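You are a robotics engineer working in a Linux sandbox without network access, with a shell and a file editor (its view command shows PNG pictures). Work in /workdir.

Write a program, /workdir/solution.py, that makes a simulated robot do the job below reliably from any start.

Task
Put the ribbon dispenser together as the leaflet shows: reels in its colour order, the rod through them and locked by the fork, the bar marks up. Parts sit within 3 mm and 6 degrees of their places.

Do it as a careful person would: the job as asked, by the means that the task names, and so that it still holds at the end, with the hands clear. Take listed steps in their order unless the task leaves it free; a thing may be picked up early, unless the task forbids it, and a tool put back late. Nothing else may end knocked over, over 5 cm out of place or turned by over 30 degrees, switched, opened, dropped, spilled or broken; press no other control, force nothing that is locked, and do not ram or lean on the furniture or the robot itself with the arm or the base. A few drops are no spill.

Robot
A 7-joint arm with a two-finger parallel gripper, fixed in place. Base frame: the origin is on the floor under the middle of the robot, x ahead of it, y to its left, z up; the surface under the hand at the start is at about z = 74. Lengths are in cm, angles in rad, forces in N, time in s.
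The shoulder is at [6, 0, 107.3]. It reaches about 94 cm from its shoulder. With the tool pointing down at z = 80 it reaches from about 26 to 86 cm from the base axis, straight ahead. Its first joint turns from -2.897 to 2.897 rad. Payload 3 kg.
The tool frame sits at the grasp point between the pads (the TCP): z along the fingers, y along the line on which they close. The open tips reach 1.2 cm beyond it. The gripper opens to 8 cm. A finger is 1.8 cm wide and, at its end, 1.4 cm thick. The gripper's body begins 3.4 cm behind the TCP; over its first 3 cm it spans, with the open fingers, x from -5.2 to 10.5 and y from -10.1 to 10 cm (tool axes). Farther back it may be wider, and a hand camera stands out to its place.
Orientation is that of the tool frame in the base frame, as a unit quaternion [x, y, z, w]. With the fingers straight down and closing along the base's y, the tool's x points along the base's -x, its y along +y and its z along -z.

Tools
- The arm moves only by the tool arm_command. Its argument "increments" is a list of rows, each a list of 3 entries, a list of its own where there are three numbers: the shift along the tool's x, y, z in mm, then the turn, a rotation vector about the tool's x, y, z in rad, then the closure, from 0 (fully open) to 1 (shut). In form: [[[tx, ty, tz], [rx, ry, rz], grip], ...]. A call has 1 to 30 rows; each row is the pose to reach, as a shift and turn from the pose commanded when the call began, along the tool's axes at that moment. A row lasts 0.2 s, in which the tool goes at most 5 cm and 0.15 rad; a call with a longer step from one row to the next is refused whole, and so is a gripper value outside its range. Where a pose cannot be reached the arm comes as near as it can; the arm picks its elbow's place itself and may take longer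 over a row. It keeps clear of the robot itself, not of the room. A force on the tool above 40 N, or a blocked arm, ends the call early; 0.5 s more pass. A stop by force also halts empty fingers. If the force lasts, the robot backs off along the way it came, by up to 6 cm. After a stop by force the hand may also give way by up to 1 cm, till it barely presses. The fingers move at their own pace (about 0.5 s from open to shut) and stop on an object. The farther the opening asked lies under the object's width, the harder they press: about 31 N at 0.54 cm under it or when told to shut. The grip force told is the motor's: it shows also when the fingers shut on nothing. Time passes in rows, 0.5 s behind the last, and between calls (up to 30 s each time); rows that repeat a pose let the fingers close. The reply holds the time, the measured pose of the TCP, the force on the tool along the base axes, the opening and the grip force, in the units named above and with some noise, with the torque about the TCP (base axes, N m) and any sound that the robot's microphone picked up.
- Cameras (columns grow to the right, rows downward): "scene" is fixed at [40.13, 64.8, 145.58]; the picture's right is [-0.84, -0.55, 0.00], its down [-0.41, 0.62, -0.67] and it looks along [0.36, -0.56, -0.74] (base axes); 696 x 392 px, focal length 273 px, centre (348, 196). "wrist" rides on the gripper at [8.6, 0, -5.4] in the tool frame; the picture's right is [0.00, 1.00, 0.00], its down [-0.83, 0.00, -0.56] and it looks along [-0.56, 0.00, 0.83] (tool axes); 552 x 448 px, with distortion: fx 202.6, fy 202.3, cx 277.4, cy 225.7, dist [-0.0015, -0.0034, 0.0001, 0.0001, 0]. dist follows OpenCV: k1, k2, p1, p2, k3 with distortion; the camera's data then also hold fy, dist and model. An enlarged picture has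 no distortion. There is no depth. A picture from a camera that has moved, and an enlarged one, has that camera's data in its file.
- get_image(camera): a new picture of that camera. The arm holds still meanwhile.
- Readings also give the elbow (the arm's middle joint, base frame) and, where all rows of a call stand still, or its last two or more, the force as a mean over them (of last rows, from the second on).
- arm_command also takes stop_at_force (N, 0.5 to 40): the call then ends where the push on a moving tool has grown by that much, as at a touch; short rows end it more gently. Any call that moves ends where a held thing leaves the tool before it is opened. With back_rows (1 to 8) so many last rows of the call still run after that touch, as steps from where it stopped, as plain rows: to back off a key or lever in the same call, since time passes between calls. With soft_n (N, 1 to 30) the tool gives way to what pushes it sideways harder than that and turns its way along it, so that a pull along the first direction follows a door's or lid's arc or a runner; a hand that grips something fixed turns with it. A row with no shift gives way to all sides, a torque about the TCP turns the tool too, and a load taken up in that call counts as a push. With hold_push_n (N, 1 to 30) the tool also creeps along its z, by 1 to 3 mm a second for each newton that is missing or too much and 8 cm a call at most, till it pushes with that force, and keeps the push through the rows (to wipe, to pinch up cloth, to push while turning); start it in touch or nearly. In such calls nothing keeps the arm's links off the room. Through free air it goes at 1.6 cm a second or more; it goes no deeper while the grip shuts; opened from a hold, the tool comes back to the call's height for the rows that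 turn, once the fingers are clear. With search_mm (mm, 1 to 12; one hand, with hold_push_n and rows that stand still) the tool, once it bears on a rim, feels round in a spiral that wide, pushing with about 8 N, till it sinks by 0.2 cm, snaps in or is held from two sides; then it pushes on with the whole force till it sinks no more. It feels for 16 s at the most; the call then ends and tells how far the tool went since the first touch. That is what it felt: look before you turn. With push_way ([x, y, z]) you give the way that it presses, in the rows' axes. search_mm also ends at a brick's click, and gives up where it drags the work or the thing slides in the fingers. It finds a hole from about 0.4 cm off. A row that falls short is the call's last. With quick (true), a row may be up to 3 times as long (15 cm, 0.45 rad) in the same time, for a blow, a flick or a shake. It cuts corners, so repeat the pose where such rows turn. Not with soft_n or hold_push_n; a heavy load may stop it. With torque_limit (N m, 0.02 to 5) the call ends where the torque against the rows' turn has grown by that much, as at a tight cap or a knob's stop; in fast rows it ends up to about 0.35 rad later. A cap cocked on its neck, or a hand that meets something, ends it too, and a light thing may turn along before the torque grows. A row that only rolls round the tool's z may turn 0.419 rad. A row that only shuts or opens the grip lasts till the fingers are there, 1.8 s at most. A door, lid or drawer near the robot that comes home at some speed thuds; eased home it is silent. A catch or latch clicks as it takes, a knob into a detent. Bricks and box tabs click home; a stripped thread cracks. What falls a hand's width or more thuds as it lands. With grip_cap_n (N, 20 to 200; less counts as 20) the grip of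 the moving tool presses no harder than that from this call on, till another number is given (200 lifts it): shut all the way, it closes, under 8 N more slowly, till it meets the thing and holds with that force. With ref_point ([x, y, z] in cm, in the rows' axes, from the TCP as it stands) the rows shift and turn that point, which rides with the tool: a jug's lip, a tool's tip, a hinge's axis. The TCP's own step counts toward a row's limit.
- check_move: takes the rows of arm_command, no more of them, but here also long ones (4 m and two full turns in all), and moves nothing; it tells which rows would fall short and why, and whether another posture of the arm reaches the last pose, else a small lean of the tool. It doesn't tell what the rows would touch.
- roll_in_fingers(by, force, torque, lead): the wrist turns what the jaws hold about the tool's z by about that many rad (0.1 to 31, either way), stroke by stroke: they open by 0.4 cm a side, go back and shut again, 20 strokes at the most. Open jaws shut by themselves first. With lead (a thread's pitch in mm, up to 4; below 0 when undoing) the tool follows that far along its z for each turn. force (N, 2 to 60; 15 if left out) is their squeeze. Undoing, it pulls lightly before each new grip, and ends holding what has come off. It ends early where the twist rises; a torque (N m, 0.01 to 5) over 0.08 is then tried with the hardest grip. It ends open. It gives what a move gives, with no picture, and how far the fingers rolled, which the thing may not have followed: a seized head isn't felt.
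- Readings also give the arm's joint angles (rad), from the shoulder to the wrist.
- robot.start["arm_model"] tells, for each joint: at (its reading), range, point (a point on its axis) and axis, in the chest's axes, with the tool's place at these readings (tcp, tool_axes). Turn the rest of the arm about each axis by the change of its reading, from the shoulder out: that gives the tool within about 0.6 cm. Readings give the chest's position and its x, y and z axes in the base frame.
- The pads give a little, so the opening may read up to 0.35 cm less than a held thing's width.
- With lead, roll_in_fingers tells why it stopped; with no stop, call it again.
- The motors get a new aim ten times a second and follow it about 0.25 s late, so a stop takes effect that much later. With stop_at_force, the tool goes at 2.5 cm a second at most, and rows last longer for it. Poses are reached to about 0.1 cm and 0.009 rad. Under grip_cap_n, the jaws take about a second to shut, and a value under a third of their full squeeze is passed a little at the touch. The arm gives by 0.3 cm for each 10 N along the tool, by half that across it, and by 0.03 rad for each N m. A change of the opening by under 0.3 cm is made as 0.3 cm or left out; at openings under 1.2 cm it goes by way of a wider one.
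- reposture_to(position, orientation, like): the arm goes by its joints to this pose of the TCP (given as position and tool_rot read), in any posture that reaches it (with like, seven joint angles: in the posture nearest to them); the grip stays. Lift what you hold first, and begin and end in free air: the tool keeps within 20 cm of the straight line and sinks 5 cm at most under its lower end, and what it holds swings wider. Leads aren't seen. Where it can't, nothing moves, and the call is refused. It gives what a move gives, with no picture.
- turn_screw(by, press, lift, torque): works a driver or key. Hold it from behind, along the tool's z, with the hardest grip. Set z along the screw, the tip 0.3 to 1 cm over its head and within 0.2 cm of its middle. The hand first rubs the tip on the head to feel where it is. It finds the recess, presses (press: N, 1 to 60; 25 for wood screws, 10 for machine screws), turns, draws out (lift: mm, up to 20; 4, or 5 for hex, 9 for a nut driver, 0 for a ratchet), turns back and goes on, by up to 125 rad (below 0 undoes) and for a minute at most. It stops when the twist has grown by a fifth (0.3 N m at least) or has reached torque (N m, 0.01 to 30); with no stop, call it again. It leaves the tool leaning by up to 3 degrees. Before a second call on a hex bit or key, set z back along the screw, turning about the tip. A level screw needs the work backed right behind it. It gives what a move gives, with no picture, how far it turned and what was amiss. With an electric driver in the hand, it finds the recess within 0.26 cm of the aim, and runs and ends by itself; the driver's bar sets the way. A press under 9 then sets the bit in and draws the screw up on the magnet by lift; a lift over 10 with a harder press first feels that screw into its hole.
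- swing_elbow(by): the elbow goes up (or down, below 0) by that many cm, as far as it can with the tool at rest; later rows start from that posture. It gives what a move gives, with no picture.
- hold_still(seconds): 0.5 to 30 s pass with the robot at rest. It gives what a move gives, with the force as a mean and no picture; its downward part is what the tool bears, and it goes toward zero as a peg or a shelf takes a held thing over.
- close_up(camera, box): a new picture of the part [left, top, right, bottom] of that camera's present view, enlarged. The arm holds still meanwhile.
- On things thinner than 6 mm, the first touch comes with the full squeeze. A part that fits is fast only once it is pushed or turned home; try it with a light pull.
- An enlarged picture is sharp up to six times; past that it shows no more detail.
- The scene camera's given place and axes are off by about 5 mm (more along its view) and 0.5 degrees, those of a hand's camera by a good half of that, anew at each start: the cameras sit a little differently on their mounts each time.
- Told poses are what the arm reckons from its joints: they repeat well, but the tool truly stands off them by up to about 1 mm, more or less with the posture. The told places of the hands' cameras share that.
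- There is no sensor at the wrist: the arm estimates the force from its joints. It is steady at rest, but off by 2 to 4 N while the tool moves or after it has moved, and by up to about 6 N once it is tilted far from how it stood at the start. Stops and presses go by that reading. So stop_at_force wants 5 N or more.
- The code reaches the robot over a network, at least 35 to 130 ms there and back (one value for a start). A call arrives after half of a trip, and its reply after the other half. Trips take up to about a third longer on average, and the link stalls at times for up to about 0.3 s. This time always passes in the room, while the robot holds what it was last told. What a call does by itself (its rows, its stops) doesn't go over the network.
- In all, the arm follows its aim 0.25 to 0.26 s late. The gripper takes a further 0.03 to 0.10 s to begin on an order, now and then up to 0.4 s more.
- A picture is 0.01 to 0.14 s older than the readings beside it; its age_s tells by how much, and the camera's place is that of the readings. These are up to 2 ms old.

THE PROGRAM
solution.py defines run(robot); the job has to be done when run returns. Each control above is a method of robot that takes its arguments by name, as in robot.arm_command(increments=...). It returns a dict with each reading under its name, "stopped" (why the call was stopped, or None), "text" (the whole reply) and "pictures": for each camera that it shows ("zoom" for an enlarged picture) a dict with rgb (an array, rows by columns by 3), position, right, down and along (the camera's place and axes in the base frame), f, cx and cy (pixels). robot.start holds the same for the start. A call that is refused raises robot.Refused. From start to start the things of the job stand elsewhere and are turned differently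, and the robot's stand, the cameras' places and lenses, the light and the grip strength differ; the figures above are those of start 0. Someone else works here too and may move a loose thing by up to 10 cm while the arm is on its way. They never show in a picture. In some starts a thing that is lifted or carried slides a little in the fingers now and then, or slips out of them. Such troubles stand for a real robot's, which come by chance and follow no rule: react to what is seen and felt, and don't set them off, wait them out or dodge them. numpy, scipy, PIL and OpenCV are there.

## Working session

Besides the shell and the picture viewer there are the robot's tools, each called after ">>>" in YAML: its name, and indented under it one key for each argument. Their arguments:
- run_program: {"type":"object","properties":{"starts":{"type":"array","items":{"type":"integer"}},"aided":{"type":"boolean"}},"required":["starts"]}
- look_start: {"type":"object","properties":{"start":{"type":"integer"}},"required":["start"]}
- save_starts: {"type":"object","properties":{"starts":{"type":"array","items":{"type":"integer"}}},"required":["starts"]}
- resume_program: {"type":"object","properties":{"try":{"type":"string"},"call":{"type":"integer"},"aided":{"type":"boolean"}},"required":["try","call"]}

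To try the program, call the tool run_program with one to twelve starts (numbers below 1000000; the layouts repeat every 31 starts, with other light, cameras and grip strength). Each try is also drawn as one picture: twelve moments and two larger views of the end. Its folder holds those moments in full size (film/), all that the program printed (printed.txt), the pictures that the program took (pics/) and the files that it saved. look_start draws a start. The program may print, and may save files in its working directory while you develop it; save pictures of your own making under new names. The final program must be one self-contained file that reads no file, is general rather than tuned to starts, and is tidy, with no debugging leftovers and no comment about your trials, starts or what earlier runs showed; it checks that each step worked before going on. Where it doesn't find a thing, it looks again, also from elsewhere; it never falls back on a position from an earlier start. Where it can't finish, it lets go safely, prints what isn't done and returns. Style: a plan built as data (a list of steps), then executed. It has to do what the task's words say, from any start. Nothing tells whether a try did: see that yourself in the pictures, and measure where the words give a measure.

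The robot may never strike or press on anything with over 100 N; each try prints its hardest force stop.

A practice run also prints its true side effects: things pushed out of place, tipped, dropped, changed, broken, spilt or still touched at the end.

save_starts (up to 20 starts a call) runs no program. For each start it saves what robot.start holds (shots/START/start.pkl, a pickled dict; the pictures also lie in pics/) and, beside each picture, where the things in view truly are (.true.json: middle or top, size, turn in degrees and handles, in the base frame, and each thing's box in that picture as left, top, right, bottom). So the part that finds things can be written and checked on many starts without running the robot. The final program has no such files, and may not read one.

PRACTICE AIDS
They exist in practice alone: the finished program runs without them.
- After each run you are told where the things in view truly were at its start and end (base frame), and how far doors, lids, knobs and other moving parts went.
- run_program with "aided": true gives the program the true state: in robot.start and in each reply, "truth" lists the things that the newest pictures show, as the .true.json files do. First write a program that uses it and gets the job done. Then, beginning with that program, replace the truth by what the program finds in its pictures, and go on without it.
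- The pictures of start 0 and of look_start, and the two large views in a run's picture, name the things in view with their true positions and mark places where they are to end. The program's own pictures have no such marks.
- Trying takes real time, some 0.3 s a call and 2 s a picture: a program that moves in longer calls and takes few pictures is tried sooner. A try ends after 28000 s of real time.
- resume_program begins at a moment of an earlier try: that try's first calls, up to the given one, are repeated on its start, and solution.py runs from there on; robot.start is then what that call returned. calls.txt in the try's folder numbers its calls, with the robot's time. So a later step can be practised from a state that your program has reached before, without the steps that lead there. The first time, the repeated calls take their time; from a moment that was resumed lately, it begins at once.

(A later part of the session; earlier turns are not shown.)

```bash
cd /workdir; wc -l src/*.py; cat src/90_work.py
```

```text
   100 src/10_geom.py
   295 src/20_shapes.py
   130 src/25_kinds.py
   180 src/30_world.py
   264 src/40_arm.py
   236 src/50_view.py
   321 src/60_fit.py
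   336 src/70_look.py
   345 src/80_plan.py
   310 src/90_work.py
  2517 total
# ---------------------------------------------------------------------------------- working

class Fitter:
    """Does the steps of the plan.

    A step returns True once it has seen that its aim is met; till then it does one thing
    toward it at each call."""

    def __init__(self, robot):
        self.world = World()
        self.arm = Arm(robot, self.world)
        self.camera = Camera(robot, self.arm)
        self.lookout = Lookout(self.world, self.arm, self.camera)
        self.planner = Planner(self.world, self.arm)
        self.parts = []      # the things that are to be fitted, in the leaflet's order
        self.grip = None     # how the held thing was taken
        self.pushed = []     # a part for each time it was pushed since it was last taken

    def survey(self):
        things = [thing for thing in self.world.things.values() if thing.kind]
        self.lookout.overview()
        self.lookout.take_stock([thing for thing in things if thing.kind.level])
        self.lookout.calibrate()
        self.lookout.take_stock([thing for thing in things if thing.kind is not DISPENSER])
        return True

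    def read_leaflet(self):
        for name, seat in build_seats(self.lookout.read_order()).items():
            self.world[name].seat = seat
            self.parts.append(self.world[name])
        return True

    def make_room(self):
        """Turns the dispenser if the rod or the hand could not get to it as it stands."""
        arm, dispenser = self.arm, self.world["dispenser"]
        parts = [part for part in self.parts if part.host is None]
        if dispenser.pose is not None and self.planner.has_room(parts):
            return True
        views = self.lookout.find(dispenser)
        move = self.planner.to_swivel(parts)
        if move is None:
            print("The dispenser can't be turned to a better place; going on as it stands.")
            return True
        (hover, hold, *path), joints = move
        arm.open(4)
        arm.travel(hover, joints)
        self.lookout.confirm(dispenser, views)
        if arm.feel(hold):
            arm.open(0)
            arm.follow([raised(pose, 0.2) for pose in along_path([hold, *path], 0.8)] + path[-1:])
            arm.open(4)
            dispenser.pose = arm.pose @ inverse(hold) @ dispenser.pose
        arm.line(raised(arm.pose, HOVER))
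        self.lookout.find(dispenser)
        return False

    def install(self, part):
        """Brings a part to its seat."""
        world, planner = self.world, self.planner
        if part.host and self._is_locked(part):
            return True
        if world.held:
            self._carry_on(world.held is part)
            return False
        views = self._inspect(part)
        (out, aside, _), presses = world.misses(part), self.pushed.count(part)
        guided = world.is_guided(part, 0.7, 4.5) and out < max(part.seat.releases) + 1.5
        sunk = out < (0.25 if presses else 0.15)
        if guided and sunk and (aside < 0.2 or part.kind in REELS.values()):
            part.ride_on(world["dispenser"])
            return True
        if guided and not sunk and presses < 2:
            self._press(part)
        elif self._is_locked(part):
            raise Trouble(f"the {part.name} is out of its place, and locked there")
        elif move := planner.to_seat(part):
            self._take(part, views, *move[:2])
            self._insert(move[2])
        elif move := planner.to_table(part):
            self._take(part, views, *move[:2])
            self._set_down(move[2])
        else:
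            self._slide(part, views)
        return False

    def centre(self, reel):
        """Moves a reel along the rod to the middle of its cradle."""
        arm, dispenser = self.arm, self.world["dispenser"]
        if dispenser.pose is None:
            self.lookout.find(dispenser)
        views = self.lookout.gauge(reel)

        def offset():
            return reel.seat.pose[0, 3] - moved(inverse(dispenser.pose), reel.centre)[0]

        if abs(offset()) < min(0.1 + 0.03 * self.pushed.count(reel), 0.25):
            return True
        self.pushed.append(reel)
        move = self.planner.to_seat(reel)
        if move is None:
            raise Trouble(f"there is no way to get at the {reel.name}")
        self._grasp(reel, views, *move[:2])
        arm.feel(shift(*(offset() * dispenser.pose[:3, 0] + 0.08 * Z)) @ arm.pose, 12)
        self._withdraw(move[1])
        return False

    def finish(self):
        """Lets go of what the hand holds, and takes the hand away."""
        arm, world = self.arm, self.world
        if world.held:
            with suppress(Trouble):
                self._carry_on(False)
        if world.held:
            arm.feel(raised(arm.pose, world.table_top - arm.pose[2, 3]), 5)
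            self._withdraw(Stance([], arm.opening + 1, Z, 0))
        if world.hub is not None:
            self.lookout.stand_off(world.hub, 40, heading(world.hub))
        return True

    # Ways of handling a part

    def _inspect(self, part):
        """Finds a part, and gives the pictures."""
        dispenser = self.world["dispenser"]
        if dispenser.pose is None:
            self.lookout.find(dispenser)
        part.ride_on(None)
        views = self.lookout.find(part)
        if dispenser.pose is None:
            raise Trouble("the dispenser is no longer where it was")
        return views

    def _is_locked(self, part):
        """Whether the rod goes through a part, or the fork holds it."""
        locks = [self.world["rod"], self.world["fork"]]
        return any(lock.host for lock in locks if self.parts.index(lock) > self.parts.index(part))

    def _grasp(self, part, views, grip, stance):
        arm, world, planned = self.arm, self.world, part.pose
        arm.open(stance.opening)
        arm.travel(stance.path[0], stance.joints)
        self.lookout.confirm(part, views)
        wanted = part.pose @ inverse(planned) @ stance.tool
        tool = raised(wanted, max(0, stance.tool[2, 3] + 0.08 - stance.room - wanted[2, 3]))
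        if arm.line(shift(*(HOVER * stance.out)) @ tool):
            arm.feel(tool)
        arrived = apart(arm.pose, tool)[0] < 0.25
        if arrived:
            arm.shut_on(grip.width)
        if not arrived or abs(arm.opening + 0.05 - grip.width) > 0.33:
            self._withdraw(stance)
            raise Trouble(f"the fingers didn't close on the {part.name}")
        world.held, self.grip = part, grip
        world.grip = inverse(tool) @ wanted @ inverse(grip.tool)

    def _take(self, part, views, grip, stance):
        """Grasps a part and lifts it; if it sticks in its seat, it is drawn out of that first."""
        arm = self.arm
        part.not_by.append(stance.tool)
        self._grasp(part, views, grip, stance)
        self.pushed = [other for other in self.pushed if other is not part]
        tool, path = arm.pose, [arm.pose]
        if part.kind is ROD and self.world.is_guided(part, 2.5, 12):
            frame = self.world["dispenser"].pose
            hole = moved(frame, (np.mean(THIN_WALL), 0, AXIS_HEIGHT))
            level = nudged(tool, np.r_[0, 0, 0, np.cross(part.pose[:3, 0], frame[:3, 0])], hole)
            length = part.seat.entry + 1 - self.world.misses(part)[0]
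            path += [level, shift(*(length * frame[:3, 0])) @ level]
        for pose in (*path[1:], raised(path[-1], HOVER)):
            if not arm.feel(pose, 9, care=(HOVER - 1, HOVER - 0.5)):
                arm.feel(raised(arm.pose, tool[2, 3] - arm.pose[2, 3]))
                self._withdraw(stance)
                raise Trouble(f"the {part.name} is caught")
        part.not_by.clear()

    def _withdraw(self, stance):
        if self.world.held:
            self.world.release(self.arm.pose)
        self.arm.open(stance.opening)
        self.arm.line(shift(*(HOVER * stance.out)) @ self.arm.pose, speed=8)

    def _carry_on(self, to_seat):
        """Goes on with a thing that is in the hand already: to its seat, or else to the table."""
        thing = self.world.held
        to_seat = to_seat and self.grip.seats
        self.grip = Grip(inverse(self.world.grip), self.grip.width, 0, False)
        if to_seat and (stance := self.planner.on_to_seat(thing, self.grip)):
            self._insert(stance)
        else:
            self._set_down(self.planner.on_to_table(thing, self.grip))

    def _set_down(self, stance):
        arm = self.arm
        arm.travel(stance.path[0], stance.joints)
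        for _ in range(3):   # a stop that comes too early may have been no touch
            arm.feel(raised(stance.tool, -1.0), 6, care=(0, 1.5))
            if arm.pose[2, 3] < stance.tool[2, 3] + 0.3:
                break
        self._withdraw(stance)

    def _insert(self, stance):
        arm, world, dispenser = self.arm, self.world, self.world["dispenser"]
        part, seat = world.held, world.held.seat
        _, over, outside, inside = (inverse(dispenser.pose) @ pose @ inverse(self.grip.tool)
                                    for pose in stance.path)
        release = (inside[:3, 3] - seat.pose[:3, 3]) @ seat.way

        def tool(pose, wiggles=0):
            return dispenser.pose @ nudged(pose @ inverse(world.grip), wiggles * seat.wiggle)

        def is_in():
            part.pose = arm.pose @ world.grip
            return world.misses(part)[0] < max(seat.releases) + 0.5

        arm.travel(stance.path[0], stance.joints)
        view = self.camera.take()
        self.lookout.check_grip(view)
        self.lookout.check_dispenser(view)
        slid, turned = apart(inverse(world.grip), self.grip.tool)
        if slid > 0.4 or turned > 8:
            raise Trouble(f"the {part.name} has slid in the fingers")
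        arm.line(tool(over), tool(outside), speed=10)
        view = self.camera.enlarge(np.vstack([moved(dispenser.pose @ pose, part.shape.corners)
                                              for pose in (outside, seat.pose)]))
        self.lookout.check_grip(view, 0.6)
        if seat.way[2]:
            align(dispenser, [view], world.known(dispenser), 0.03 * LEVEL, 0.24)
        beyond = 0.2 * (release == 0)
        rim = seat.entry - release + beyond
        care = (0 if seat.way[2] else rim - 1.8, rim)
        for wiggles in (0, 1, -1, 2, -2):
            arm.line(tool(outside, wiggles), speed=8)
            arm.feel(tool(shift(*(-beyond * seat.way)) @ inside, wiggles), care=care)
            if not is_in() and seat.way[2]:
                arm.feel_round(-seat.way)
            if is_in():
                return self._withdraw(stance)
            arm.line(tool(outside, wiggles), speed=8)
        arm.line(tool(over), speed=8)
        raise Trouble(f"the {part.name} doesn't go in")

    def _press(self, part):
        arm, dispenser = self.arm, self.world["dispenser"]
        force = 20 if part in self.pushed else 8
        self.pushed.append(part)
        (hover, start, home), joints = self.planner.to_press(part)
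        arm.travel(hover, joints)
        arm.open(0)
        self.lookout.check_dispenser(self.camera.take())
        beyond = shift(*(-0.04 * force * dispenser.pose[:3, :3] @ part.seat.way)) @ home
        if arm.feel(start):
            arm.feel(beyond, force, care=(0, 1.5))
            part.pose = shift(*(arm.pose - home)[:3, 3]) @ dispenser.pose @ part.seat.pose
        arm.line(start, hover, speed=8)

    def _slide(self, thing, views):
        """Draws a thing along under the fingertips."""
        arm = self.arm
        (hover, start, end), joints, opening = self.planner.to_slide(thing)
        thing.slid_from.append(thing.centre)
        arm.open(opening)
        arm.travel(hover, joints)
        self.lookout.confirm(thing, views)
        if not arm.feel(raised(start, -0.5), 5, care=(0, 1.2)):
            first, slide = arm.pose, (end - start)[:3, 3]
            way = list(along_path([first, shift(*slide) @ first], 0.6))
            arm.follow(way[:1] * 2 + way, hold_push_n=5, push_way=(-first[2, :3]).tolist())
            thing.pose = shift(*(arm.pose - first)[:2, 3]) @ thing.pose
        arm.line(raised(arm.pose, HOVER), speed=8)


TRIES = 20   # how often a step is called before it is given up
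ROUNDS = 3   # how often the plan is gone through, checking what is done and doing what is not


def execute(steps):
    """Does the steps in turn; gives those that are left undone."""
    for number, (words, step, *arguments) in enumerate(steps):
        told = set()
        for _ in range(TRIES):
            try:
                if step(*arguments):
                    break
            except Exception as trouble:   # also a refused call must not leave the hand loaded
                if str(trouble) not in told:
                    print(f"{words}: {trouble}")
                told.add(str(trouble))
        else:
            return steps[number:]
    return []


def run(robot):
    fitter = Fitter(robot)
    undone = execute([("look over the table", fitter.survey),
                      ("read the leaflet", fitter.read_leaflet)])
    if undone:
        undone.append(("put the dispenser together",))
    else:
        reels = [part for part in fitter.parts if part.kind in REELS.values()]
        fitting = [(f"fit the {part.name}", fitter.install, part) for part in fitter.parts]
        plan = [("make room round the dispenser", fitter.make_room), *fitting[:-3],
                ("make room for the rod", fitter.make_room), *fitting[-3:],
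                *((f"centre the {reel.name}", fitter.centre, reel) for reel in reels)]
        for _ in range(ROUNDS):
            undone = execute(plan)
            if not undone:
                break
    undone += execute([("take the hand away", fitter.finish)])
    print("Not done: " + "; ".join(step[0] for step in undone) if undone else "Done.")
```

```bash
cd /workdir; cat src/70_look.py; cat hook.py; cat /tmp/e4.py
```

```text
# ---------------------------------------------------------------------------------- looking

GLIMPSED, SEEN, PLAIN = 0.015, 0.11, 0.33  # how well a thing fits: from afar, near by, past doubt


class Lookout:
    """Takes the camera where it is needed, and keeps the world up to date with what it sees."""

    def __init__(self, world, arm, camera):
        self.world, self.arm, self.camera = world, arm, camera
        self.overviews = [camera.first]
        self.rounds = 0
        self.misled = False   # the dispenser seemed to have been moved, but had not

    def stand_off(self, target, distance, yaw, aim=20.0, tilt=0.0, unlike=()):
        """Puts the camera at a distance from a point, looking along about this yaw.

        The point then lies aim degrees from the tool's axis, and is seen from another side
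        than in the views that it is to be unlike."""
        def stray(choice):
            return abs(choice[0]) + 1.5 * choice[1] + 2 * choice[2] + 6 * choice[3]

        choices = itertools.product(range(-160, 181, 20), (0, 15), (0, 15, 30), (0, 6, 12))
        for veer, slant, lean, back in sorted(choices, key=stray):
            sight = turn("y", -min(aim + slant, 45))[:3, 2] * (distance + back)
            tool = tool_down(target, yaw + veer, tilt + lean) @ shift(*(-sight - MOUNT[:3, 3]))
            ray = unit(target - (tool @ MOUNT)[:3, 3])
            if all(ray @ unit(target - view.eye[:3, 3]) < 0.9 for view in unlike) \
                    and self.arm.hand_room(tool) > 1.5:
                joints = self.arm.posture(tool)
                if joints is not None:
                    self.arm.travel(tool, joints)
                    if self.arm.opening < 7 and not self.world.held:
                        self.arm.open(8)
                    return
        raise Trouble("there is no place to look from")

    # The table as a whole

    def overview(self):
        """Looks over as much of the table as the arm can reach, each time from other places."""
        world = self.world
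        distance, reach, turned = [(38, 62, 0), (32, 66, 12), (34, 50, 6)][self.rounds % 3]
        targets = [moved(turn("z", bearing), (reach, 0, world.table_top))
                   for bearing in np.arange(-180, 180, 24) + turned]
        views = [] if self.rounds else self.overviews

        def is_off(point):   # the table may go on behind what stands on it
            return not any(world.on_table(point * (part, part, 1), 8) for part in (1, 0.85, 0.7))

        while True:
            if not self.rounds:
                self.map_table()
            targets.sort(key=lambda point: (is_off(point), apart(shift(*point), self.arm.pose)[0]))
            if is_off(targets[0]):
                break
            target = targets.pop(0)
            with suppress(Trouble):
                self.stand_off(target, distance, heading(target), aim=25)
                views.append(self.camera.take())
        self.overviews, self.rounds = views or self.overviews, self.rounds + 1

    def map_table(self):
        """Sets the table, and the walls at its right end and its back."""
        world = self.world
        frame, (front, right), (back, left) = TableMap(self.overviews, world.table_top).rectangle()
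        frame = raised(frame, world.table_top)
        world.add(Thing("table", Shape([box((front, back), (right, left), (-4, 0))]), frame))
        walls = [box((-60, back), (right - 30, right - 0.7), (-74, 150)),
                 box((back, back + 30), (right, left + 60), (-74, 150))]
        world.add(Thing("walls", Shape(walls), frame, berth=0.3))
        world.hub = moved(frame, (45, max(0, right + 45), 0))

    def map_clutter(self):
        """Takes whatever else stands on the table for a tall block."""
        world = self.world
        world.things.pop("clutter", None)
        table = TableMap(self.overviews, world.table_top)
        points = table.points[table.seen & ~table.shows("wood") & world.on_table(table.points, 1)]
        strange = np.zeros(len(points), bool)
        for view in self.overviews:
            unexplained = view.open_pixels & ~account_for(view, world)[0]
            strange |= view.at(unexplained, view.project(points)[0], False)
        for thing in world.known():
            strange &= thing.gap(points + 0.3 * Z) > 1
        blocks = [prism(2, (0, 23), outline, "ink") for outline in table.patches(points[strange])]
        if blocks:
            world.add(Thing("clutter", Shape(blocks), shift(z=world.table_top)))

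    def take_stock(self, things):
        """Finds these things in the overviews, the large ones first."""
        for thing in things:
            thing.pose = None
        large = [thing for thing in things if thing.kind.level]
        for thing in large:
            self.locate(thing, self.overviews, GLIMPSED)
        if large:
            self.map_clutter()
        for thing in things:
            if thing not in large:
                self.locate(thing, self.overviews, GLIMPSED)

    def calibrate(self):
        """Learns how the camera sits, from slanted pictures of the dispenser."""
        dispenser, views = self.world["dispenser"], []
        self.find(dispenser)
        for yaw, tilt, aim in [(-90, 25, 15), (0, -20, 42), (90, 25, 15), (180, -20, 42)]:
            self.stand_off(dispenser.centre, 21, heading(dispenser.centre) + yaw, aim, tilt)
            views.append(self.camera.enlarge(moved(dispenser.pose, dispenser.shape.corners)))
        self.camera.offset = np.mean(self.camera.offsets, axis=0)
        if calibrate(self.camera, dispenser, views) < 0.45:
            self.camera.error = SAME
            raise Trouble("the pictures of the dispenser don't agree")
        self.camera.doubt = 0.12
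        self.world.table_top = dispenser.pose[2, 3]
        self.map_table()

    def read_order(self):
        """The colours of the reels in the leaflet's view from above, from the fork's end on."""
        leaflet = self.world["leaflet"]
        for yaw in (0, -25, 25):
            while leaflet.pose is None:
                self.find(leaflet)
            drawing = moved(leaflet.pose @ PLAN_VIEW, rectangle(18, 14, 0))
            self.stand_off(drawing.mean(0), 34, heading(leaflet.pose[:3, 1]) + yaw, aim=35, tilt=15)
            views = [self.camera.take(), self.camera.enlarge(drawing)]
            if self.fit(leaflet, views, 1.0) > SEEN:
                bands = [stations(np.array([x, -1.5, 0]), np.array([x, 1.5, 0]), 0.2)
                         for x in REEL_PLACES]
                frame = leaflet.pose @ PLAN_VIEW
                seen = [views[1].colours_at(moved(frame, band)) for band in bands]
                order = [colour for band in seen for colour in RIBBONS
                         if np.mean(band == COLOURS.index(colour)) > 0.6]
                if len(set(order)) == len(REEL_PLACES):
                    return order
        raise Trouble("the leaflet can't be read")

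    # Single things

    def fit(self, thing, views, reach=0.6, looseness=1.0, shakes=0):
        """Aligns a thing with some pictures; tells how well it fits, from 0 to 1.

        Its twins are tried too, and so many poses near the best. It is rather taken to lie flat
        or in its seat than nearly so."""
        world, kind, seat, trials = self.world, thing.kind, thing.seat, []
        others, start = world.known(thing), world.laid_flat(thing)[0] if kind.level else thing.pose

        def attempt(pose, spread, favour=1.0, axes=np.eye(3)):
            thing.pose = pose
            align(thing, views, others, spread, reach, axes)
            edges = align(thing, views, others, spread, 0.7 * reach, axes)
            merit = (edges.met - 0.3 * edges.due) * colour_match(thing, views, others).share ** 3
            if kind is BAR:
                unturned = thing.pose[:3, 2] @ start[:3, 2]
                merit *= 1 + 0.7 * marks_match(thing, views, others) + 0.03 * unturned
            trials.append((favour * merit * min(world.plausibility(thing), 1), edges, thing.pose))

        def best():
            return max(trials, key=lambda trial: trial[0])

        def starts():
            yield from (start @ twin for twin in kind.twins)
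            for step in np.random.default_rng(0).normal(0, 0.6, (shakes, 6)):
                yield best()[2] @ nudged(SAME, step / np.repeat([1, thing.shape.radius], 3))

        for pose in starts():
            attempt(pose, LEVEL if kind.level else looseness * LOOSE)
            flat, distance = world.laid_flat(thing)
            if distance < 1 and not kind.level:
                attempt(flat, 0.2 * LEVEL, 1.3)
        for thing.pose in [trial[2] for trial in trials] + [start]:
            if world.is_guided(thing, 2.5 if kind is ROD else 1.3, 12):
                frame, favour = world["dispenser"].pose, {ROD: 2.5, DIVIDER: 1.8}.get(kind, 1.4)
                twins = zip(kind.twins, (1, 0.96)) if kind is DIVIDER else [(SAME, 1)]
                for out, (twin, odds) in itertools.product((world.misses(thing)[0], 0), twins):
                    attempt(frame @ seat.drawn_out(out) @ twin, seat.spread, odds * favour,
                            frame[:3, :3])
                break
        _, edges, thing.pose = best()
        return self.quality(thing, views, edges)

    def adjust(self, thing, views):
        """Aligns a thing whose pose is nearly right; tells how its edges are met."""
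        spread = LEVEL if thing.kind.level or self.world.laid_flat(thing)[1] < 0.04 else LOOSE
        return align(thing, views, self.world.known(thing), 0.15 * spread, 0.4)

    def quality(self, thing, views, edges):
        colours = colour_match(thing, views, self.world.known(thing))
        fit = (colours.due > 2) * edges.share ** 2 * colours.share ** 3
        return fit * self.world.plausibility(thing)

    def locate(self, thing, views, least=SEEN):
        """Searches some pictures for a thing; its pose is None if they don't show it."""
        best = 0.0, None
        for pose, looseness, likelihood in self._candidates(thing, views):
            if likelihood > best[0]:
                thing.pose = pose
                quality = self.fit(thing, views, 0.8, looseness)
                if quality > (SEEN if likelihood > 1 else least) and likelihood * quality > best[0]:
                    best = likelihood * quality, thing.pose
            if best[0] > PLAIN:
                break
        thing.pose = best[1]
        return thing.pose is not None

    def _candidates(self, thing, views):
        """Poses that a thing may have, each with how loosely it is known and how likely it is."""
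        world, board, last = self.world, self.world["board"], thing.pose
        if last is not None:
            yield last, 0.3, 1.0
        elif thing.kind is DIVIDER and board.pose is not None:
            for rank, slot in enumerate(board.pose @ slot for slot in BOARD_SLOTS):
                if all(other.gap(slot[None, :3, 3]) > 0.8 for other in world.known(thing, board)):
                    yield slot, 0.03, 100 * 0.4 ** rank
        search = Search(thing, views, world)
        if thing.kind is LEAFLET:
            table = world["table"]
            (front, right, _), (back, left, _) = table.shape.low, table.shape.high
            guesses = [[table.pose @ shift(x, y, 0) @ turn("z", -90)
                        for x in np.arange(front + 20, back - 10, 1.5)
                        for y in np.arange(right + 15, left - 15, 2.0)]]
        else:
            rests = thing.kind.rests + ([] if thing.kind.level else [None])
            guesses = [search.guesses(spot, rest) for spot in search.spots() for rest in rests]
        found = sorted(map(search.best, guesses), key=lambda result: -result[0])
        found = [(score, pose) for score, pose in found if score > 0 and all(
            np.linalg.norm(moved(pose, thing.shape.centre) - place) > 2 for place in thing.not_at)]
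        yield from ((pose, 0.3, 0.95 * (score / found[0][0]) ** 2) for score, pose in found)

    def close_views(self, thing):
        """Two pictures from near a thing, from two sides that are never quite the same."""
        centre, views = thing.centre, []
        sides = heading(centre) + np.array([-45, 45]) + self.arm.random.uniform(-20, 20)
        facing = heading(-self.arm.pose[:3, 0])
        for yaw in sorted(sides, key=lambda side: abs((side - facing + 180) % 360 - 180)):
            self.stand_off(centre, min(14 + 0.8 * thing.shape.radius, 30), yaw, 25, unlike=views)
            views.append(self.camera.take())
        return views

    def review(self, views, near):
        """Checks the loose things near another one against new pictures, and corrects them."""
        for thing in self.world.known(near):
            if thing.host is None and thing.gap(near.centre[None])[0] < 14:
                colours = colour_match(thing, views, self.world.known(thing))
                in_view = colours.due > 0.15 * len(views) * thing.shape.radius ** 2
                if in_view and colours.share < 0.5:
                    self.locate(thing, views)
                elif colours.share > 0.5:
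                    quality = self.quality(thing, views, self.adjust(thing, views))
                    if in_view and thing.kind.level and quality < 2 * SEEN:   # it may be nudged
                        adjusted = thing.pose
                        if self.fit(thing, views, 1.6) < max(1.3 * quality, SEEN):
                            thing.pose = adjusted

    def find(self, thing):
        """Gets a thing's exact pose from close by; searches for it if it is not where it was."""
        world = self.world
        for _ in range(8):
            if thing.pose is None:
                self.overview()
                self.take_stock([each for each in world.things.values()
                                 if each.kind and each.host is None and each is not world.held
                                 and (each.kind.tell == thing.kind.tell or self._is_gone(each))])
                continue
            centre, views = thing.centre, self.close_views(thing)
            self.review(views, thing)
            if not self.locate(thing, views, SEEN if self.camera.doubt < 0.2 else GLIMPSED):
                thing.not_at.append(centre)
            elif np.linalg.norm(thing.centre - centre) < 3:
                thing.not_at.clear()
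                if not thing.kind.level:
                    self.fit(thing, views, 0.8, 0.5, shakes=12)
                return views
        thing.not_at.clear()
        raise Trouble(f"the {thing.name} is not to be found")

    def confirm(self, thing, views):
        """Looks closely from where the hand is, to see that a thing is still as views show it."""
        others, start = self.world.known(thing), thing.pose
        view = self.camera.enlarge(moved(thing.pose, 1.15 * thing.shape.corners))
        self.adjust(thing, [view, *views])
        edges = support(thing, [view], others)
        if edges.share < 0.7 and self.quality(thing, [view], edges) < 0.7 * SEEN:
            thing.pose = start
            raise Trouble(f"the {thing.name} is no longer where it was")

    def gauge(self, reel):
        """Gets a reel's exact place along the rod, looking across that; gives the pictures."""
        world, dispenser = self.world, self.world["dispenser"]
        across = dispenser.pose[:3, 1] * np.sign(dispenser.pose[:3, 1] @ -self.arm.pose[:3, 0])
        self.stand_off(moved(dispenser.pose, reel.seat.pose[:3, 3]), 17,
                       heading(across) + self.arm.random.uniform(-8, 8), 25)
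        self.check_dispenser(self.camera.enlarge(moved(dispenser.pose, dispenser.shape.corners)))
        reel.pose = dispenser.pose @ reel.seat.pose
        views = [self.camera.enlarge(moved(reel.pose, 1.3 * reel.shape.corners))]
        for reach in (0.7, 0.3):
            edges = align(reel, views, world.known(reel), ON_ROD, reach, dispenser.pose[:3, :3])
        if self.quality(reel, views, edges) < SEEN:
            raise Trouble(f"the {reel.name} is not to be seen on the rod")
        return views

    def check_grip(self, view, looseness=1.0):
        """Corrects the held thing's pose in the hand by a picture."""
        thing, tool, views = self.world.held, view.tool, [view.with_load()]
        thing.pose = tool @ self.world.grip
        spread = IN_HAND.clip(0, np.repeat([1, 2 / thing.shape.radius ** 2], 3))
        edges = align(thing, views, [], looseness * spread, 0.8 * looseness, tool[:3, :3])
        if edges.share < 0.7 and self.quality(thing, views, edges) < SEEN:
            raise Trouble(f"the {thing.name} doesn't lie in the hand as it should")
        self.world.grip = inverse(tool) @ thing.pose

    def check_dispenser(self, view):
        """Corrects the dispenser's pose by a picture; finds it anew if it seems to have moved."""
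        dispenser = self.world["dispenser"]
        start, misled, self.misled = dispenser.pose, self.misled, False

        def is_unmoved():
            return np.dot(apart(start, dispenser.pose), (1, 0.2)) < 1

        if misled or self.quality(dispenser, [view], self.adjust(dispenser, [view])) > PLAIN:
            return
        if not self.locate(dispenser, [view], SEEN / 2):
            dispenser.pose = start
        elif is_unmoved():
            return
        self.find(dispenser)
        self.misled = is_unmoved()
        raise Trouble("the dispenser had to be found anew")

    def _is_gone(self, thing):
        if thing.pose is None:
            return True
        colours = colour_match(thing, self.overviews, self.world.known(thing))
        return colours.due > 2 and colours.share < (0.85 if thing.kind.level else 0.55)


import pickle,time,traceback,os
_run=run
def run(robot):
    np.set_printoptions(precision=2,suppress=True,linewidth=200)
    f=open('log.txt','w'); S=dict(n=0,t=0,truth=[],F=None); snaps=[]; T0=time.time()
    def log(*a): print('%4d %5.0f'%(S['n'],S['t']),*a,file=f,flush=True)
    class Proxy:
        start=robot.start; Refused=robot.Refused
        def __getattr__(s,name):
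            def call(**k):
                r=getattr(robot,name)(**k); S['n']+=1; S['t']=r.get('time_s',S['t'])
                if name in('get_image','close_up'):
                    T=r.get('truth') or []; S['truth']=T['things'] if isinstance(T,dict) else T
                    F=S['F']; W=F.world; r['pictures']['zoom' if name=='close_up' else 'wrist']['n']=S['n']
                    snaps.append(dict(n=S['n'],opening=F.arm.opening,pose=F.arm.pose,joints=F.arm.joints,held=W.held and W.held.name,grip=W.grip,error=F.camera.error,offset=F.camera.offset,wood=F.camera.wood,poses={t.name:t.pose for t in W.things.values() if t.kind},hosts=[t.name for t in W.things.values() if t.host],truth=S['truth'],pic={k:v for k,v in r['pictures']['zoom' if name=='close_up' else 'wrist'].items() if k!='rgb'}))
                if r.get('stopped'): log('     stopped:',r['stopped'][:90],r['position'],r['ft_force'])
                return r
            return call
    def err(t,pose=None):
        pose=t.pose if pose is None else pose
        if pose is None: return 'None'
        key={'divi':'divider','disp':'n disp'}.get(t.name[:4],'n reel' if 'reel' in t.name else t.name)
        c=moved(pose,t.shape.centre); cand=[x for x in S['truth'] if key in x['name']]
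        if not cand: return str(c)
        x=min(cand,key=lambda x:np.linalg.norm(c-x['centre'])); return '%s err%s'%(c,c-x['centre'])
    def wrap(cls,name,after=None,before=None):
        g=getattr(cls,name)
        def w(s,*a,**k):
            if before and (m:=before(s,*a,**k)): log(m)
            try: r=g(s,*a,**k)
            except Trouble as e:
                if not hasattr(e,'seen'): log('!!',name,e); e.seen=1
                raise
            except Exception as e:
                if not hasattr(e,'seen'): log('!!! CRASH',traceback.format_exc()); e.seen=1
                raise
            if after:
                m=after(s,r,*a,**k)
                if m: log(m)
            return r
        setattr(cls,name,w)
    def st(x): t=x.tool; return '%.0f/%.0f r%.2f'%(np.degrees(np.arcsin(-t[2,0])),np.degrees(np.arcsin(t[2,1])),x.room)
    def q(s,r,t,v,e): S['q']='q%.2f(e%.2f)'%(r,e.share); S.setdefault('qs',[]).append((round(r,2),round(e.share,2)))
    def loc(s,r,t,v,*a):
        qs=S.pop('qs',[]); b='q%.2f(e%.2f)/%d'%(*max(qs or [(0,0)]),len(qs)); S['b']=b
        return None if r else '  not located %s %s in %s'%(t.name,b,[x.picture.get('n') for x in v][:3])
    wrap(Lookout,'quality',q)
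    wrap(Lookout,'find',lambda s,r,t:'  find %s %s %s %s'%(t.name,err(t),S.get('fb'),[x.picture.get('n') for x in r]))
    wrap(Lookout,'review',before=lambda s,*a:S.update(fb=S.get('b')))
    wrap(Lookout,'close_views',lambda s,r,t:S.update(qs=[]))
    wrap(Lookout,'locate',loc)
    wrap(Lookout,'confirm',lambda s,r,t,v:'  confirm %s %s'%(err(t),S['q']))
    def g(s,r,v,*a):
        d=step_between(inverse(S['F'].grip.tool),s.world.grip); return '  grip %s %s %s %s'%(d[:3],np.degrees(d[3:]).round(1),S['q'],err(s.world.held).split('err')[-1])
    wrap(Lookout,'check_grip',g)
    def gg(s,r,t):
        D=s.world['dispenser']; T=[x for x in S['truth'] if x['name']=='ribbon dispenser']; o=(inverse(D.pose)@t.pose)[:3,3]-t.seat.pose[:3,3]
        return '  gauge %s %s %s disp %s'%(o,err(t),S['q'],err(D).split('err')[-1])
    wrap(Lookout,'gauge',gg)
    wrap(Lookout,'check_dispenser',lambda s,r,*a:'  disp %s yaw %.2f %s'%(s.world['dispenser'].pose[:3,3],heading(s.world['dispenser'].pose[:3,0]),S['q']))
    wrap(Lookout,'calibrate',lambda s,r:'calibrated %s table %.2f'%(step_between(SAME,s.camera.error)*(1,1,1,57,57,57),s.world.table_top))
    wrap(Lookout,'take_stock',lambda s,r,t:'stock, missing %s'%[x.name for x in t if x.pose is None])
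    wrap(Lookout,'read_order',lambda s,r:'order %s'%r)
    def mis(s,t):
        r=s.world.misses(t); return '  misses %s %s'%(np.array(r),(inverse(s.world['dispenser'].pose)@t.pose)[:3,3]-t.seat.pose[:3,3]) if r[1]<3 else None
    wrap(Fitter,'_inspect',lambda s,r,t:mis(s,t))
    wrap(Fitter,'install',before=lambda s,t:'INSTALL '+t.name)
    wrap(Arm,'feel_round',lambda s,r,w:'  felt round %s %s'%(s.reply['position'],s.reply['text'][:200].replace('\n',' ')),lambda s,w:'  feel round %s'%s.reply['position'])
    wrap(Fitter,'_take',lambda s,r,*a,**k:'  took %.2f'%s.arm.opening,lambda s,t,v,g,x,**k:'  take w%.2f c%.1f %s'%(g.width,g.cost,st(x)))
    wrap(Fitter,'_insert',before=lambda s,x:'  insert '+st(x))
    wrap(Fitter,'_set_down',before=lambda s,x:'  set down %s %s'%(st(x),x.tool[:3,3]))
    wrap(Fitter,'centre',before=lambda s,t:'CENTRE '+t.name)
    for n in('_press','_slide','make_room','finish','survey'): wrap(Fitter,n,before=lambda s,*a,n=n:'  '+n)
    if 'extra' in globals(): extra(S,log,wrap)
    init=Fitter.__init__
    def keep(s,r): S['F']=s; init(s,r)
    Fitter.__init__=keep
    try: _run(Proxy())
    except Exception: log(traceback.format_exc()); print(traceback.format_exc()[-600:])
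    W=S['F'].world
    try:
        T=robot.get_image(camera='wrist').get('truth') or []; T=T['things'] if isinstance(T,dict) else T
        T2=robot.get_image(camera='scene').get('truth') or []; T2=T2['things'] if isinstance(T2,dict) else T2
        T=T+T2
        if T:
            D=[x for x in T if x['name']=='ribbon dispenser'][0]; fr=shift(*D['centre'])@turn('z',D['yaw'])@shift(*-DISPENSER.shape.centre)
            if fr[:3,0]@W['dispenser'].pose[:3,0]<0: fr=shift(*D['centre'])@turn('z',D['yaw']+180)@shift(*-DISPENSER.shape.centre)
            out=[]
            for p in S['F'].parts:
                key={'divi':'divider'}.get(p.name[:4],'n reel' if 'reel' in p.name else p.name); c=moved(fr@p.seat.pose,p.shape.centre)
                d=min([np.linalg.norm(c-x['centre']) for x in T if key in x['name']] or [-1]); out.append('%s %.2f'%(p.name[:3],d))
            print('END',', '.join(out)); log('END',', '.join(out))
    except Exception: print(traceback.format_exc()[-300:])
    pickle.dump(dict(snaps=snaps,world={T.name:(T.pose,None if T.kind else [s.corners for s in T.shape.solids]) for T in W.things.values()}),open('snaps.pkl','wb'))
    print('calls',S['n'],'pictures',len(snaps),'robot s',round(S['t']),'real s',round(time.time()-T0))
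import sys; sys.path.insert(0,'/workdir')
from dv import *
for d in sorted(glob.glob('/workdir/runs/03[09]_*')):
    S=pickle.load(open(d+'/snaps.pkl','rb'))['snaps']
    for x in S[::-1]:
        D=[t for t in x['truth'] if t['name']=='ribbon dispenser']; r=[t for t in x['truth'] if 'rod' in t['name']]
        if D and r: break
    D=D[0]; fr=shift(*D['centre'])@turn('z',D['yaw'])@shift(*-DISPENSER.shape.centre)
    print(d[-8:],x['n'],moved(inverse(fr),np.array(r[0]['centre'])).round(2),r[0]['yaw']-D['yaw'],r[0].get('tilt'),r[0].get('foot_top_z'))
```

```bash
cd /workdir; cat src/30_world.py; sed -n 1,130p src/25_kinds.py
```

```text
# ------------------------------------------------------------------------------------ world

class Thing:
    def __init__(self, name, shape, pose=None, berth=0.0, kind=None):
        self.name, self.shape, self.kind = name, shape, kind
        self.berth = berth    # the room it is given beyond its shape
        self.host = None      # the thing in which it is seated, and with which it moves
        self.pose = pose      # None while it is not known
        self.seat = None      # where it belongs, if it is a part of the dispenser
        self.not_at = []      # places where it was looked for in vain
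        self.not_by = []      # poses of the tool at which it could not be taken
        self.slid_from = []   # places where there was no way to take it

    @property
    def pose(self):
        if self.host is None:
            return self._pose
        return None if self.host.pose is None else self.host.pose @ self._pose

    @pose.setter
    def pose(self, pose):
        self.host = None if pose is None else self.host
        self._pose = pose if self.host is None else inverse(self.host.pose) @ pose

    def ride_on(self, host):
        pose, self.host = self.pose, host
        self.pose = pose

    @property
    def centre(self):
        return moved(self.pose, self.shape.centre)

    def gap(self, points, radii=0.0):
        return self.shape.gap(moved(inverse(self.pose), points), radii + self.berth)


class World:
    """What is known of the table and the things on it."""

    def __init__(self):
        self.things = {}
        self.table_top = 74.0
        self.hub = None      # a place over the table with room on all sides
        self.held = None
        self.grip = None     # the held thing's pose in the tool frame
        column = lathe(2, [(0, 15), (120, 15)], None, (6, 0, 0), 12)   # the robot's own
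        self.add(Thing("column", Shape([column]), SAME))
        for name, kind in CAST:
            self.add(Thing(name, kind.shape, kind=kind))

    def __getitem__(self, name):
        return self.things[name]

    def add(self, thing):
        self.things[thing.name] = thing
        return thing

    def release(self, tool):
        """Leaves the held thing where the hand has it."""
        thing, self.held = self.held, None
        thing.pose = tool @ self.grip
        return thing

    def lose(self, tool):
        """Takes the held thing to have fallen straight down."""
        thing = self.release(tool)
        thing.pose = raised(thing.pose, self.depth(moved(thing.pose, thing.shape.corners)).max())
        return thing

    @contextmanager
    def supposing(self, gone=()):
        """Lets things be taken away or moved in thought, and puts them back afterwards."""
        states = [(thing, vars(thing).copy()) for thing in self.things.values()]
        for thing in gone:
            thing.pose = None
        try:
            yield
        finally:
            for thing, state in states:
                vars(thing).update(state)

    def riders(self, host):
        return [thing for thing in self.things.values() if thing.host is host]

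    def placed(self, skip=()):
        return [thing for thing in self.things.values()
                if thing.pose is not None and thing is not self.held and thing not in skip]

    def known(self, *skip):
        """The things whose looks are known, and whose places too."""
        return [thing for thing in self.placed(skip) if thing.kind]

    def on_table(self, points, margin):
        table = self["table"]
        local = moved(inverse(table.pose), points)[..., :2]
        return np.all((local > table.shape.low[:2] + margin)
                      & (local < table.shape.high[:2] - margin), axis=-1)

    def depth(self, points):
        """How far points lie below the table's top, or below a plate that stands on it."""
        floor = np.full(points.shape[:-1], self.table_top)
        for thing in self.known():
            if thing.kind in (DISPENSER, BOARD, TRAY):
                plate = thing.shape.solids[0].corners
                local = moved(inverse(thing.pose), points)[..., :2]
                low, high = plate.min(0), plate.max(0)
                over = np.all((local > low[:2] + 0.3) & (local < high[:2] - 0.3), axis=-1)
                floor[over] = self.table_top + high[2]
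        return floor - points[..., 2]

    def laid_flat(self, thing):
        """The nearest pose in which a thing lies flat on the table, and how far off that is."""
        up = thing.pose[2, :3]
        lying = np.sign(up) * (np.abs(up) == np.abs(up).max())
        if thing.kind.round and abs(up[0]) < 0.7:
            lying = unit(np.r_[thing.kind.rests[0][2, 0], unit(up[1:])])
        upright = thing.pose[:3, :3] @ lying
        spin = unit(np.cross(upright, Z)) * np.arccos(min(upright[2], 1))
        pose = nudged(thing.pose, np.r_[0, 0, 0, spin], thing.centre)
        pose = raised(pose, self.table_top - moved(pose, thing.shape.corners)[:, 2].min())
        return pose, np.dot(apart(pose, thing.pose), (1, 0.04))

    def misses(self, thing):
        """How far a part is drawn out of its seat, how far aside, and by what angle turned."""
        seat, local = thing.seat, inverse(self["dispenser"].pose) @ thing.pose
        offset = local[:3, 3] - seat.pose[:3, 3]
        axes = 1 if thing.kind.round else 3
        cosine = max(np.diag(pose)[:axes].min() for pose in thing.kind.alike(local))
        return (offset @ seat.way, np.linalg.norm(np.cross(offset, seat.way)),
                np.degrees(np.arccos(np.clip(cosine, -1, 1))))

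    def is_guided(self, thing, aside, angle):
        """Whether a part has entered its seat, and lies along it within these limits."""
        if thing.seat is None or self["dispenser"].pose is None:
            return False
        misses = self.misses(thing)
        return -0.6 < misses[0] < thing.seat.entry and misses[1] < aside and misses[2] < angle

    def plausibility(self, thing):
        """Over 1 for a part in its seat; under 1 in the table or leaflet, or by the clutter.

        Only what rolls is looked for right at the clutter."""
        if thing.kind.level:
            return 1.0
        if self.is_guided(thing, 0.5, 5):
            return 1.8
        points = moved(thing.pose, thing.shape.probes)
        gaps = {each.name: each.gap(points).min() for each in self.placed()
                if each.name in ("leaflet", "clutter")}
        sunk = max(0, self.depth(points).max(), *(-gap - 1 for gap in gaps.values()))
        aloof = np.interp(gaps.get("clutter", 5), (0.7, 1.5, 5), (0.5 * thing.kind.round, 0.5, 1))
        return aloof / (1 + (sunk / 0.7) ** 4)

    def gap(self, points, radii=0.0, skip=()):
        """The least room that these points or balls have, up to 3 cm."""
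        low, high = points.min(0), points.max(0)
        room = 3.0
        for thing in self.placed(skip):
            distance = np.linalg.norm(thing.centre - thing.centre.clip(low, high))
            if distance - thing.shape.radius - thing.berth - np.max(radii) < room:
                room = min(room, thing.gap(points, radii).min())
        return room

    def hand_gap(self, tool, opening, skip=()):
        points, radii = hand_probes(opening)
        return self.gap(moved(tool, points), radii, skip)

    def fine_gap(self, tool, opening, thing, stand_in):
        """The hand's room, even from things thinner than its probes, if a thing lay elsewhere."""
        room = self.hand_gap(tool, opening, (thing,))
        hand = Thing("hand", hand_shape(round(opening, 1)), tool)
        for other in [stand_in] + self.known(thing):
            if room > 0 and other.gap(tool[None, :3, 3])[0] < 12 and other.shape.radius < 13:
                room = min(room, hand.gap(moved(other.pose, other.shape.probes)).min())
        return room

    def thing_gap(self, thing, pose, skip=()):
        return self.gap(moved(pose, thing.shape.probes), skip=(thing, *skip))


# ------------------------------------------------------------------------------------ kinds

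PAD = np.array([(x, 0, z) for x in np.linspace(-0.85, 0.85, 18)
                for z in np.linspace(-0.55, 1.15, 18)])


@dataclass(eq=False)
class Grip:
    tool: np.ndarray    # the tool's pose in the thing's frame
    width: float
    cost: float
    seats: bool         # it holds the thing exactly enough to put it into its seat


@dataclass
class Pinch:
    """Two opposite sides of a box, by which the fingers can hold a thing near some spots."""
    axis: int
    sides: Solid
    spots: list
    cost: float = 0.0
    seats: bool = False
    leans: range = range(0, 360, 10)        # from where the fingers come; 0 is the thing's top
    asides: tuple = (-0.45, 0, 0.45)        # how far from the pads' middle a spot may lie
    depths: tuple = (0.3, 0.6, 0.85, 1.1)   # and how far beyond the TCP

    def grips(self):
        low, high = self.sides.corners.min(0), self.sides.corners.max(0)
        closing = [turn("z", -90), SAME, turn("x", 90)][self.axis] @ turn("y", 180)
        choices = itertools.product(self.spots, self.leans, (0, 180), self.asides, self.depths)
        tools = [shift(*spot) @ closing @ turn("y", lean) @ turn("z", flip)
                 @ shift(aside, 0, -depth) for spot, lean, flip, aside, depth in choices]
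        pads = np.array([moved(tool, PAD) for tool in tools])
        holds = np.all((pads >= low) & (pads <= high), axis=2).mean(1)
        return [Grip(tool, (high - low)[self.axis], self.cost - np.log(hold), self.seats)
                for tool, hold in zip(tools, holds / holds.max()) if hold > 0.07]


@dataclass(eq=False)
class Kind:
    """What is known beforehand of one kind of thing."""
    shape: Shape
    tell: str                     # the colour that gives it away
    rests: tuple = (np.eye(4),)   # the ways it can lie on a flat top, the handiest first
    twins: tuple = (np.eye(4),)   # moves after which it looks much the same
    anchor: np.ndarray = None     # where that colour is, if not all over
    level: bool = False           # it always stands flat on the table
    round: bool = False           # it is the same all round its x axis
    reversible: bool = True       # it is the same after half a turn about its z axis
    pinches: tuple = ()

    def __post_init__(self):
        self.anchor = self.shape.centre if self.anchor is None else self.anchor
        self.rests = [raised(rest, -moved(rest, self.shape.corners)[:, 2].min())
                      for rest in self.rests]

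    @cached_property
    def grips(self):
        return [grip for pinch in self.pinches for grip in pinch.grips()]

    def alike(self, pose):
        """The poses that can't be told from this one."""
        poses = [pose, pose @ turn("z", 180)] if self.reversible else [pose]
        if not self.round:
            return poses
        return [each @ turn("x", spin - heading(each[2, [2, 1]]))
                for each in poses for spin in range(0, 360, 15)]


def about(point, rotation):
    return shift(*point) @ rotation @ shift(*-np.array(point))


def along(axis, *places):
    return [axis * place for place in places]


SAME = np.eye(4)
DISPENSER = Kind(dispenser_shape(), "walnut", level=True,
                 twins=(SAME, about((-0.7, -1.1, 0), turn("z", 180))))
BOARD = Kind(board_shape(), "slate", twins=(SAME, turn("z", 180)), level=True)
TRAY = Kind(tray_shape(), "slate", twins=(SAME, turn("z", 90)), level=True)
LEAFLET = Kind(leaflet_shape(), "walnut", anchor=moved(PAGE, (10, 6.7, 0)), level=True)

SQUARE = {"leans": (0,), "asides": (0,)}
BY_CORNER = {"asides": (-0.9, 0.9), "depths": (1.2,)}   # with the very corners of the fingertips
SLAB = box(0.2, 3.35, 2)
DIVIDER = Kind(
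    divider_shape(), "pale", rests=(SAME, turn("y", 90), turn("x", 90)),
    twins=(SAME, turn("y", 180)),
    pinches=(Pinch(1, SLAB, along(Z, 1.2), seats=True, **SQUARE),
             Pinch(1, SLAB, along(Z, 1.2), 0.4, seats=True, leans=(-20, -10, 10, 20), asides=(0,)),
             Pinch(0, SLAB, along(Z, 1.6), 0.6, seats=True, **SQUARE),
             Pinch(1, SLAB, along(Z, -1.2, 0, 1.2), 0.3),
             Pinch(1, SLAB, [(x, 0, z) for x in (-0.09, 0.09) for z in (0, 1)], 0.5, **BY_CORNER),
             Pinch(2, SLAB, along(Y, -2.4, 0, 2.4), 0.6),
             Pinch(0, SLAB, [(0, y, z) for y in (-2.4, 0, 2.4) for z in (-1.2, 1.6)], 0.3,
                   depths=(0.4, 0.9))))
REEL_PINCHES = (Pinch(1, box(0.96, 2.54, 0.5), along(X, 0), seats=True, depths=(0.6,), **SQUARE),
                Pinch(1, box(0.96, 2.54, 0.5), along(X, -0.4, 0, 0.4), 0.2, depths=(0.3, 0.6)),
                Pinch(0, box(1.1, 2, 2), along(Z, 1.6), 0.4, **SQUARE))
REELS = {colour: Kind(reel_shape(colour), colour, rests=(SAME, turn("y", 90)), round=True,
                      pinches=REEL_PINCHES) for colour in RIBBONS}
SHAFT = box(8.9, 0.43, 0.3)
ROD = Kind(
    rod_shape(), "black", rests=(turn("y", -2.2),), anchor=10.3 * X, round=True, reversible=False,
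    pinches=(Pinch(1, SHAFT, along(X, 7.4, 5, 2.6), seats=True, depths=(0.3,), **SQUARE),
             Pinch(1, SHAFT, along(X, 7.4, 5, 1, -4), 0.2, depths=(0.6, 0.85)),
             Pinch(1, box((8.9, 11.7), 1.2, 0.4), along(X, 10.3), 0.4, depths=(0.3, 0.6)),
             Pinch(0, box((8.9, 11.7), 0.9, (0.5, 1.2)), [(10.3, 0, 0.9)], 1.0, depths=(0.9,),
                   **SQUARE)))
FORK = Kind(
    fork_shape(), "red", rests=(turn("y", 90), turn("x", 90), turn("y", 180), SAME),
    twins=(SAME, turn("x", 180)),
    pinches=(Pinch(0, box(0.65, 1.2, (0.8, 2.6)), along(Z, 1.7), seats=True),
             Pinch(1, box(0.65, 1.2, (0.8, 2.6)), along(Z, 1.7, 2.1), 0.2, seats=True),
             Pinch(1, box(0.21, 1.2, (-2.35, 0.8)), along(Z, -1.2), 1.0),
             Pinch(2, box(0.21, 1.0, 2.6), along(X, 0), 1.0)))
BAR = Kind(
    bar_shape(), "yellow", rests=(SAME, turn("y", 90), turn("x", 90)),
    twins=[turn("x", roll) for roll in (0, 90, 180, 270)],
    pinches=(Pinch(1, box(8.5, 0.9, 0.7), along(Z, 0.7), seats=True, depths=(0.8,), **SQUARE),
             *(Pinch(axis, box(8.5, 0.9, 0.7), along(X, -6, 0, 6), 0.2) for axis in (1, 2))))

DIVIDERS = [f"divider {number}" for number in (1, 2, 3, 4)]
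CAST = [("dispenser", DISPENSER), ("leaflet", LEAFLET), ("board", BOARD), ("tray", TRAY),
        ("bar", BAR), *((f"{colour} reel", REELS[colour]) for colour in RIBBONS),
        *((name, DIVIDER) for name in DIVIDERS), ("rod", ROD), ("fork", FORK)]
```

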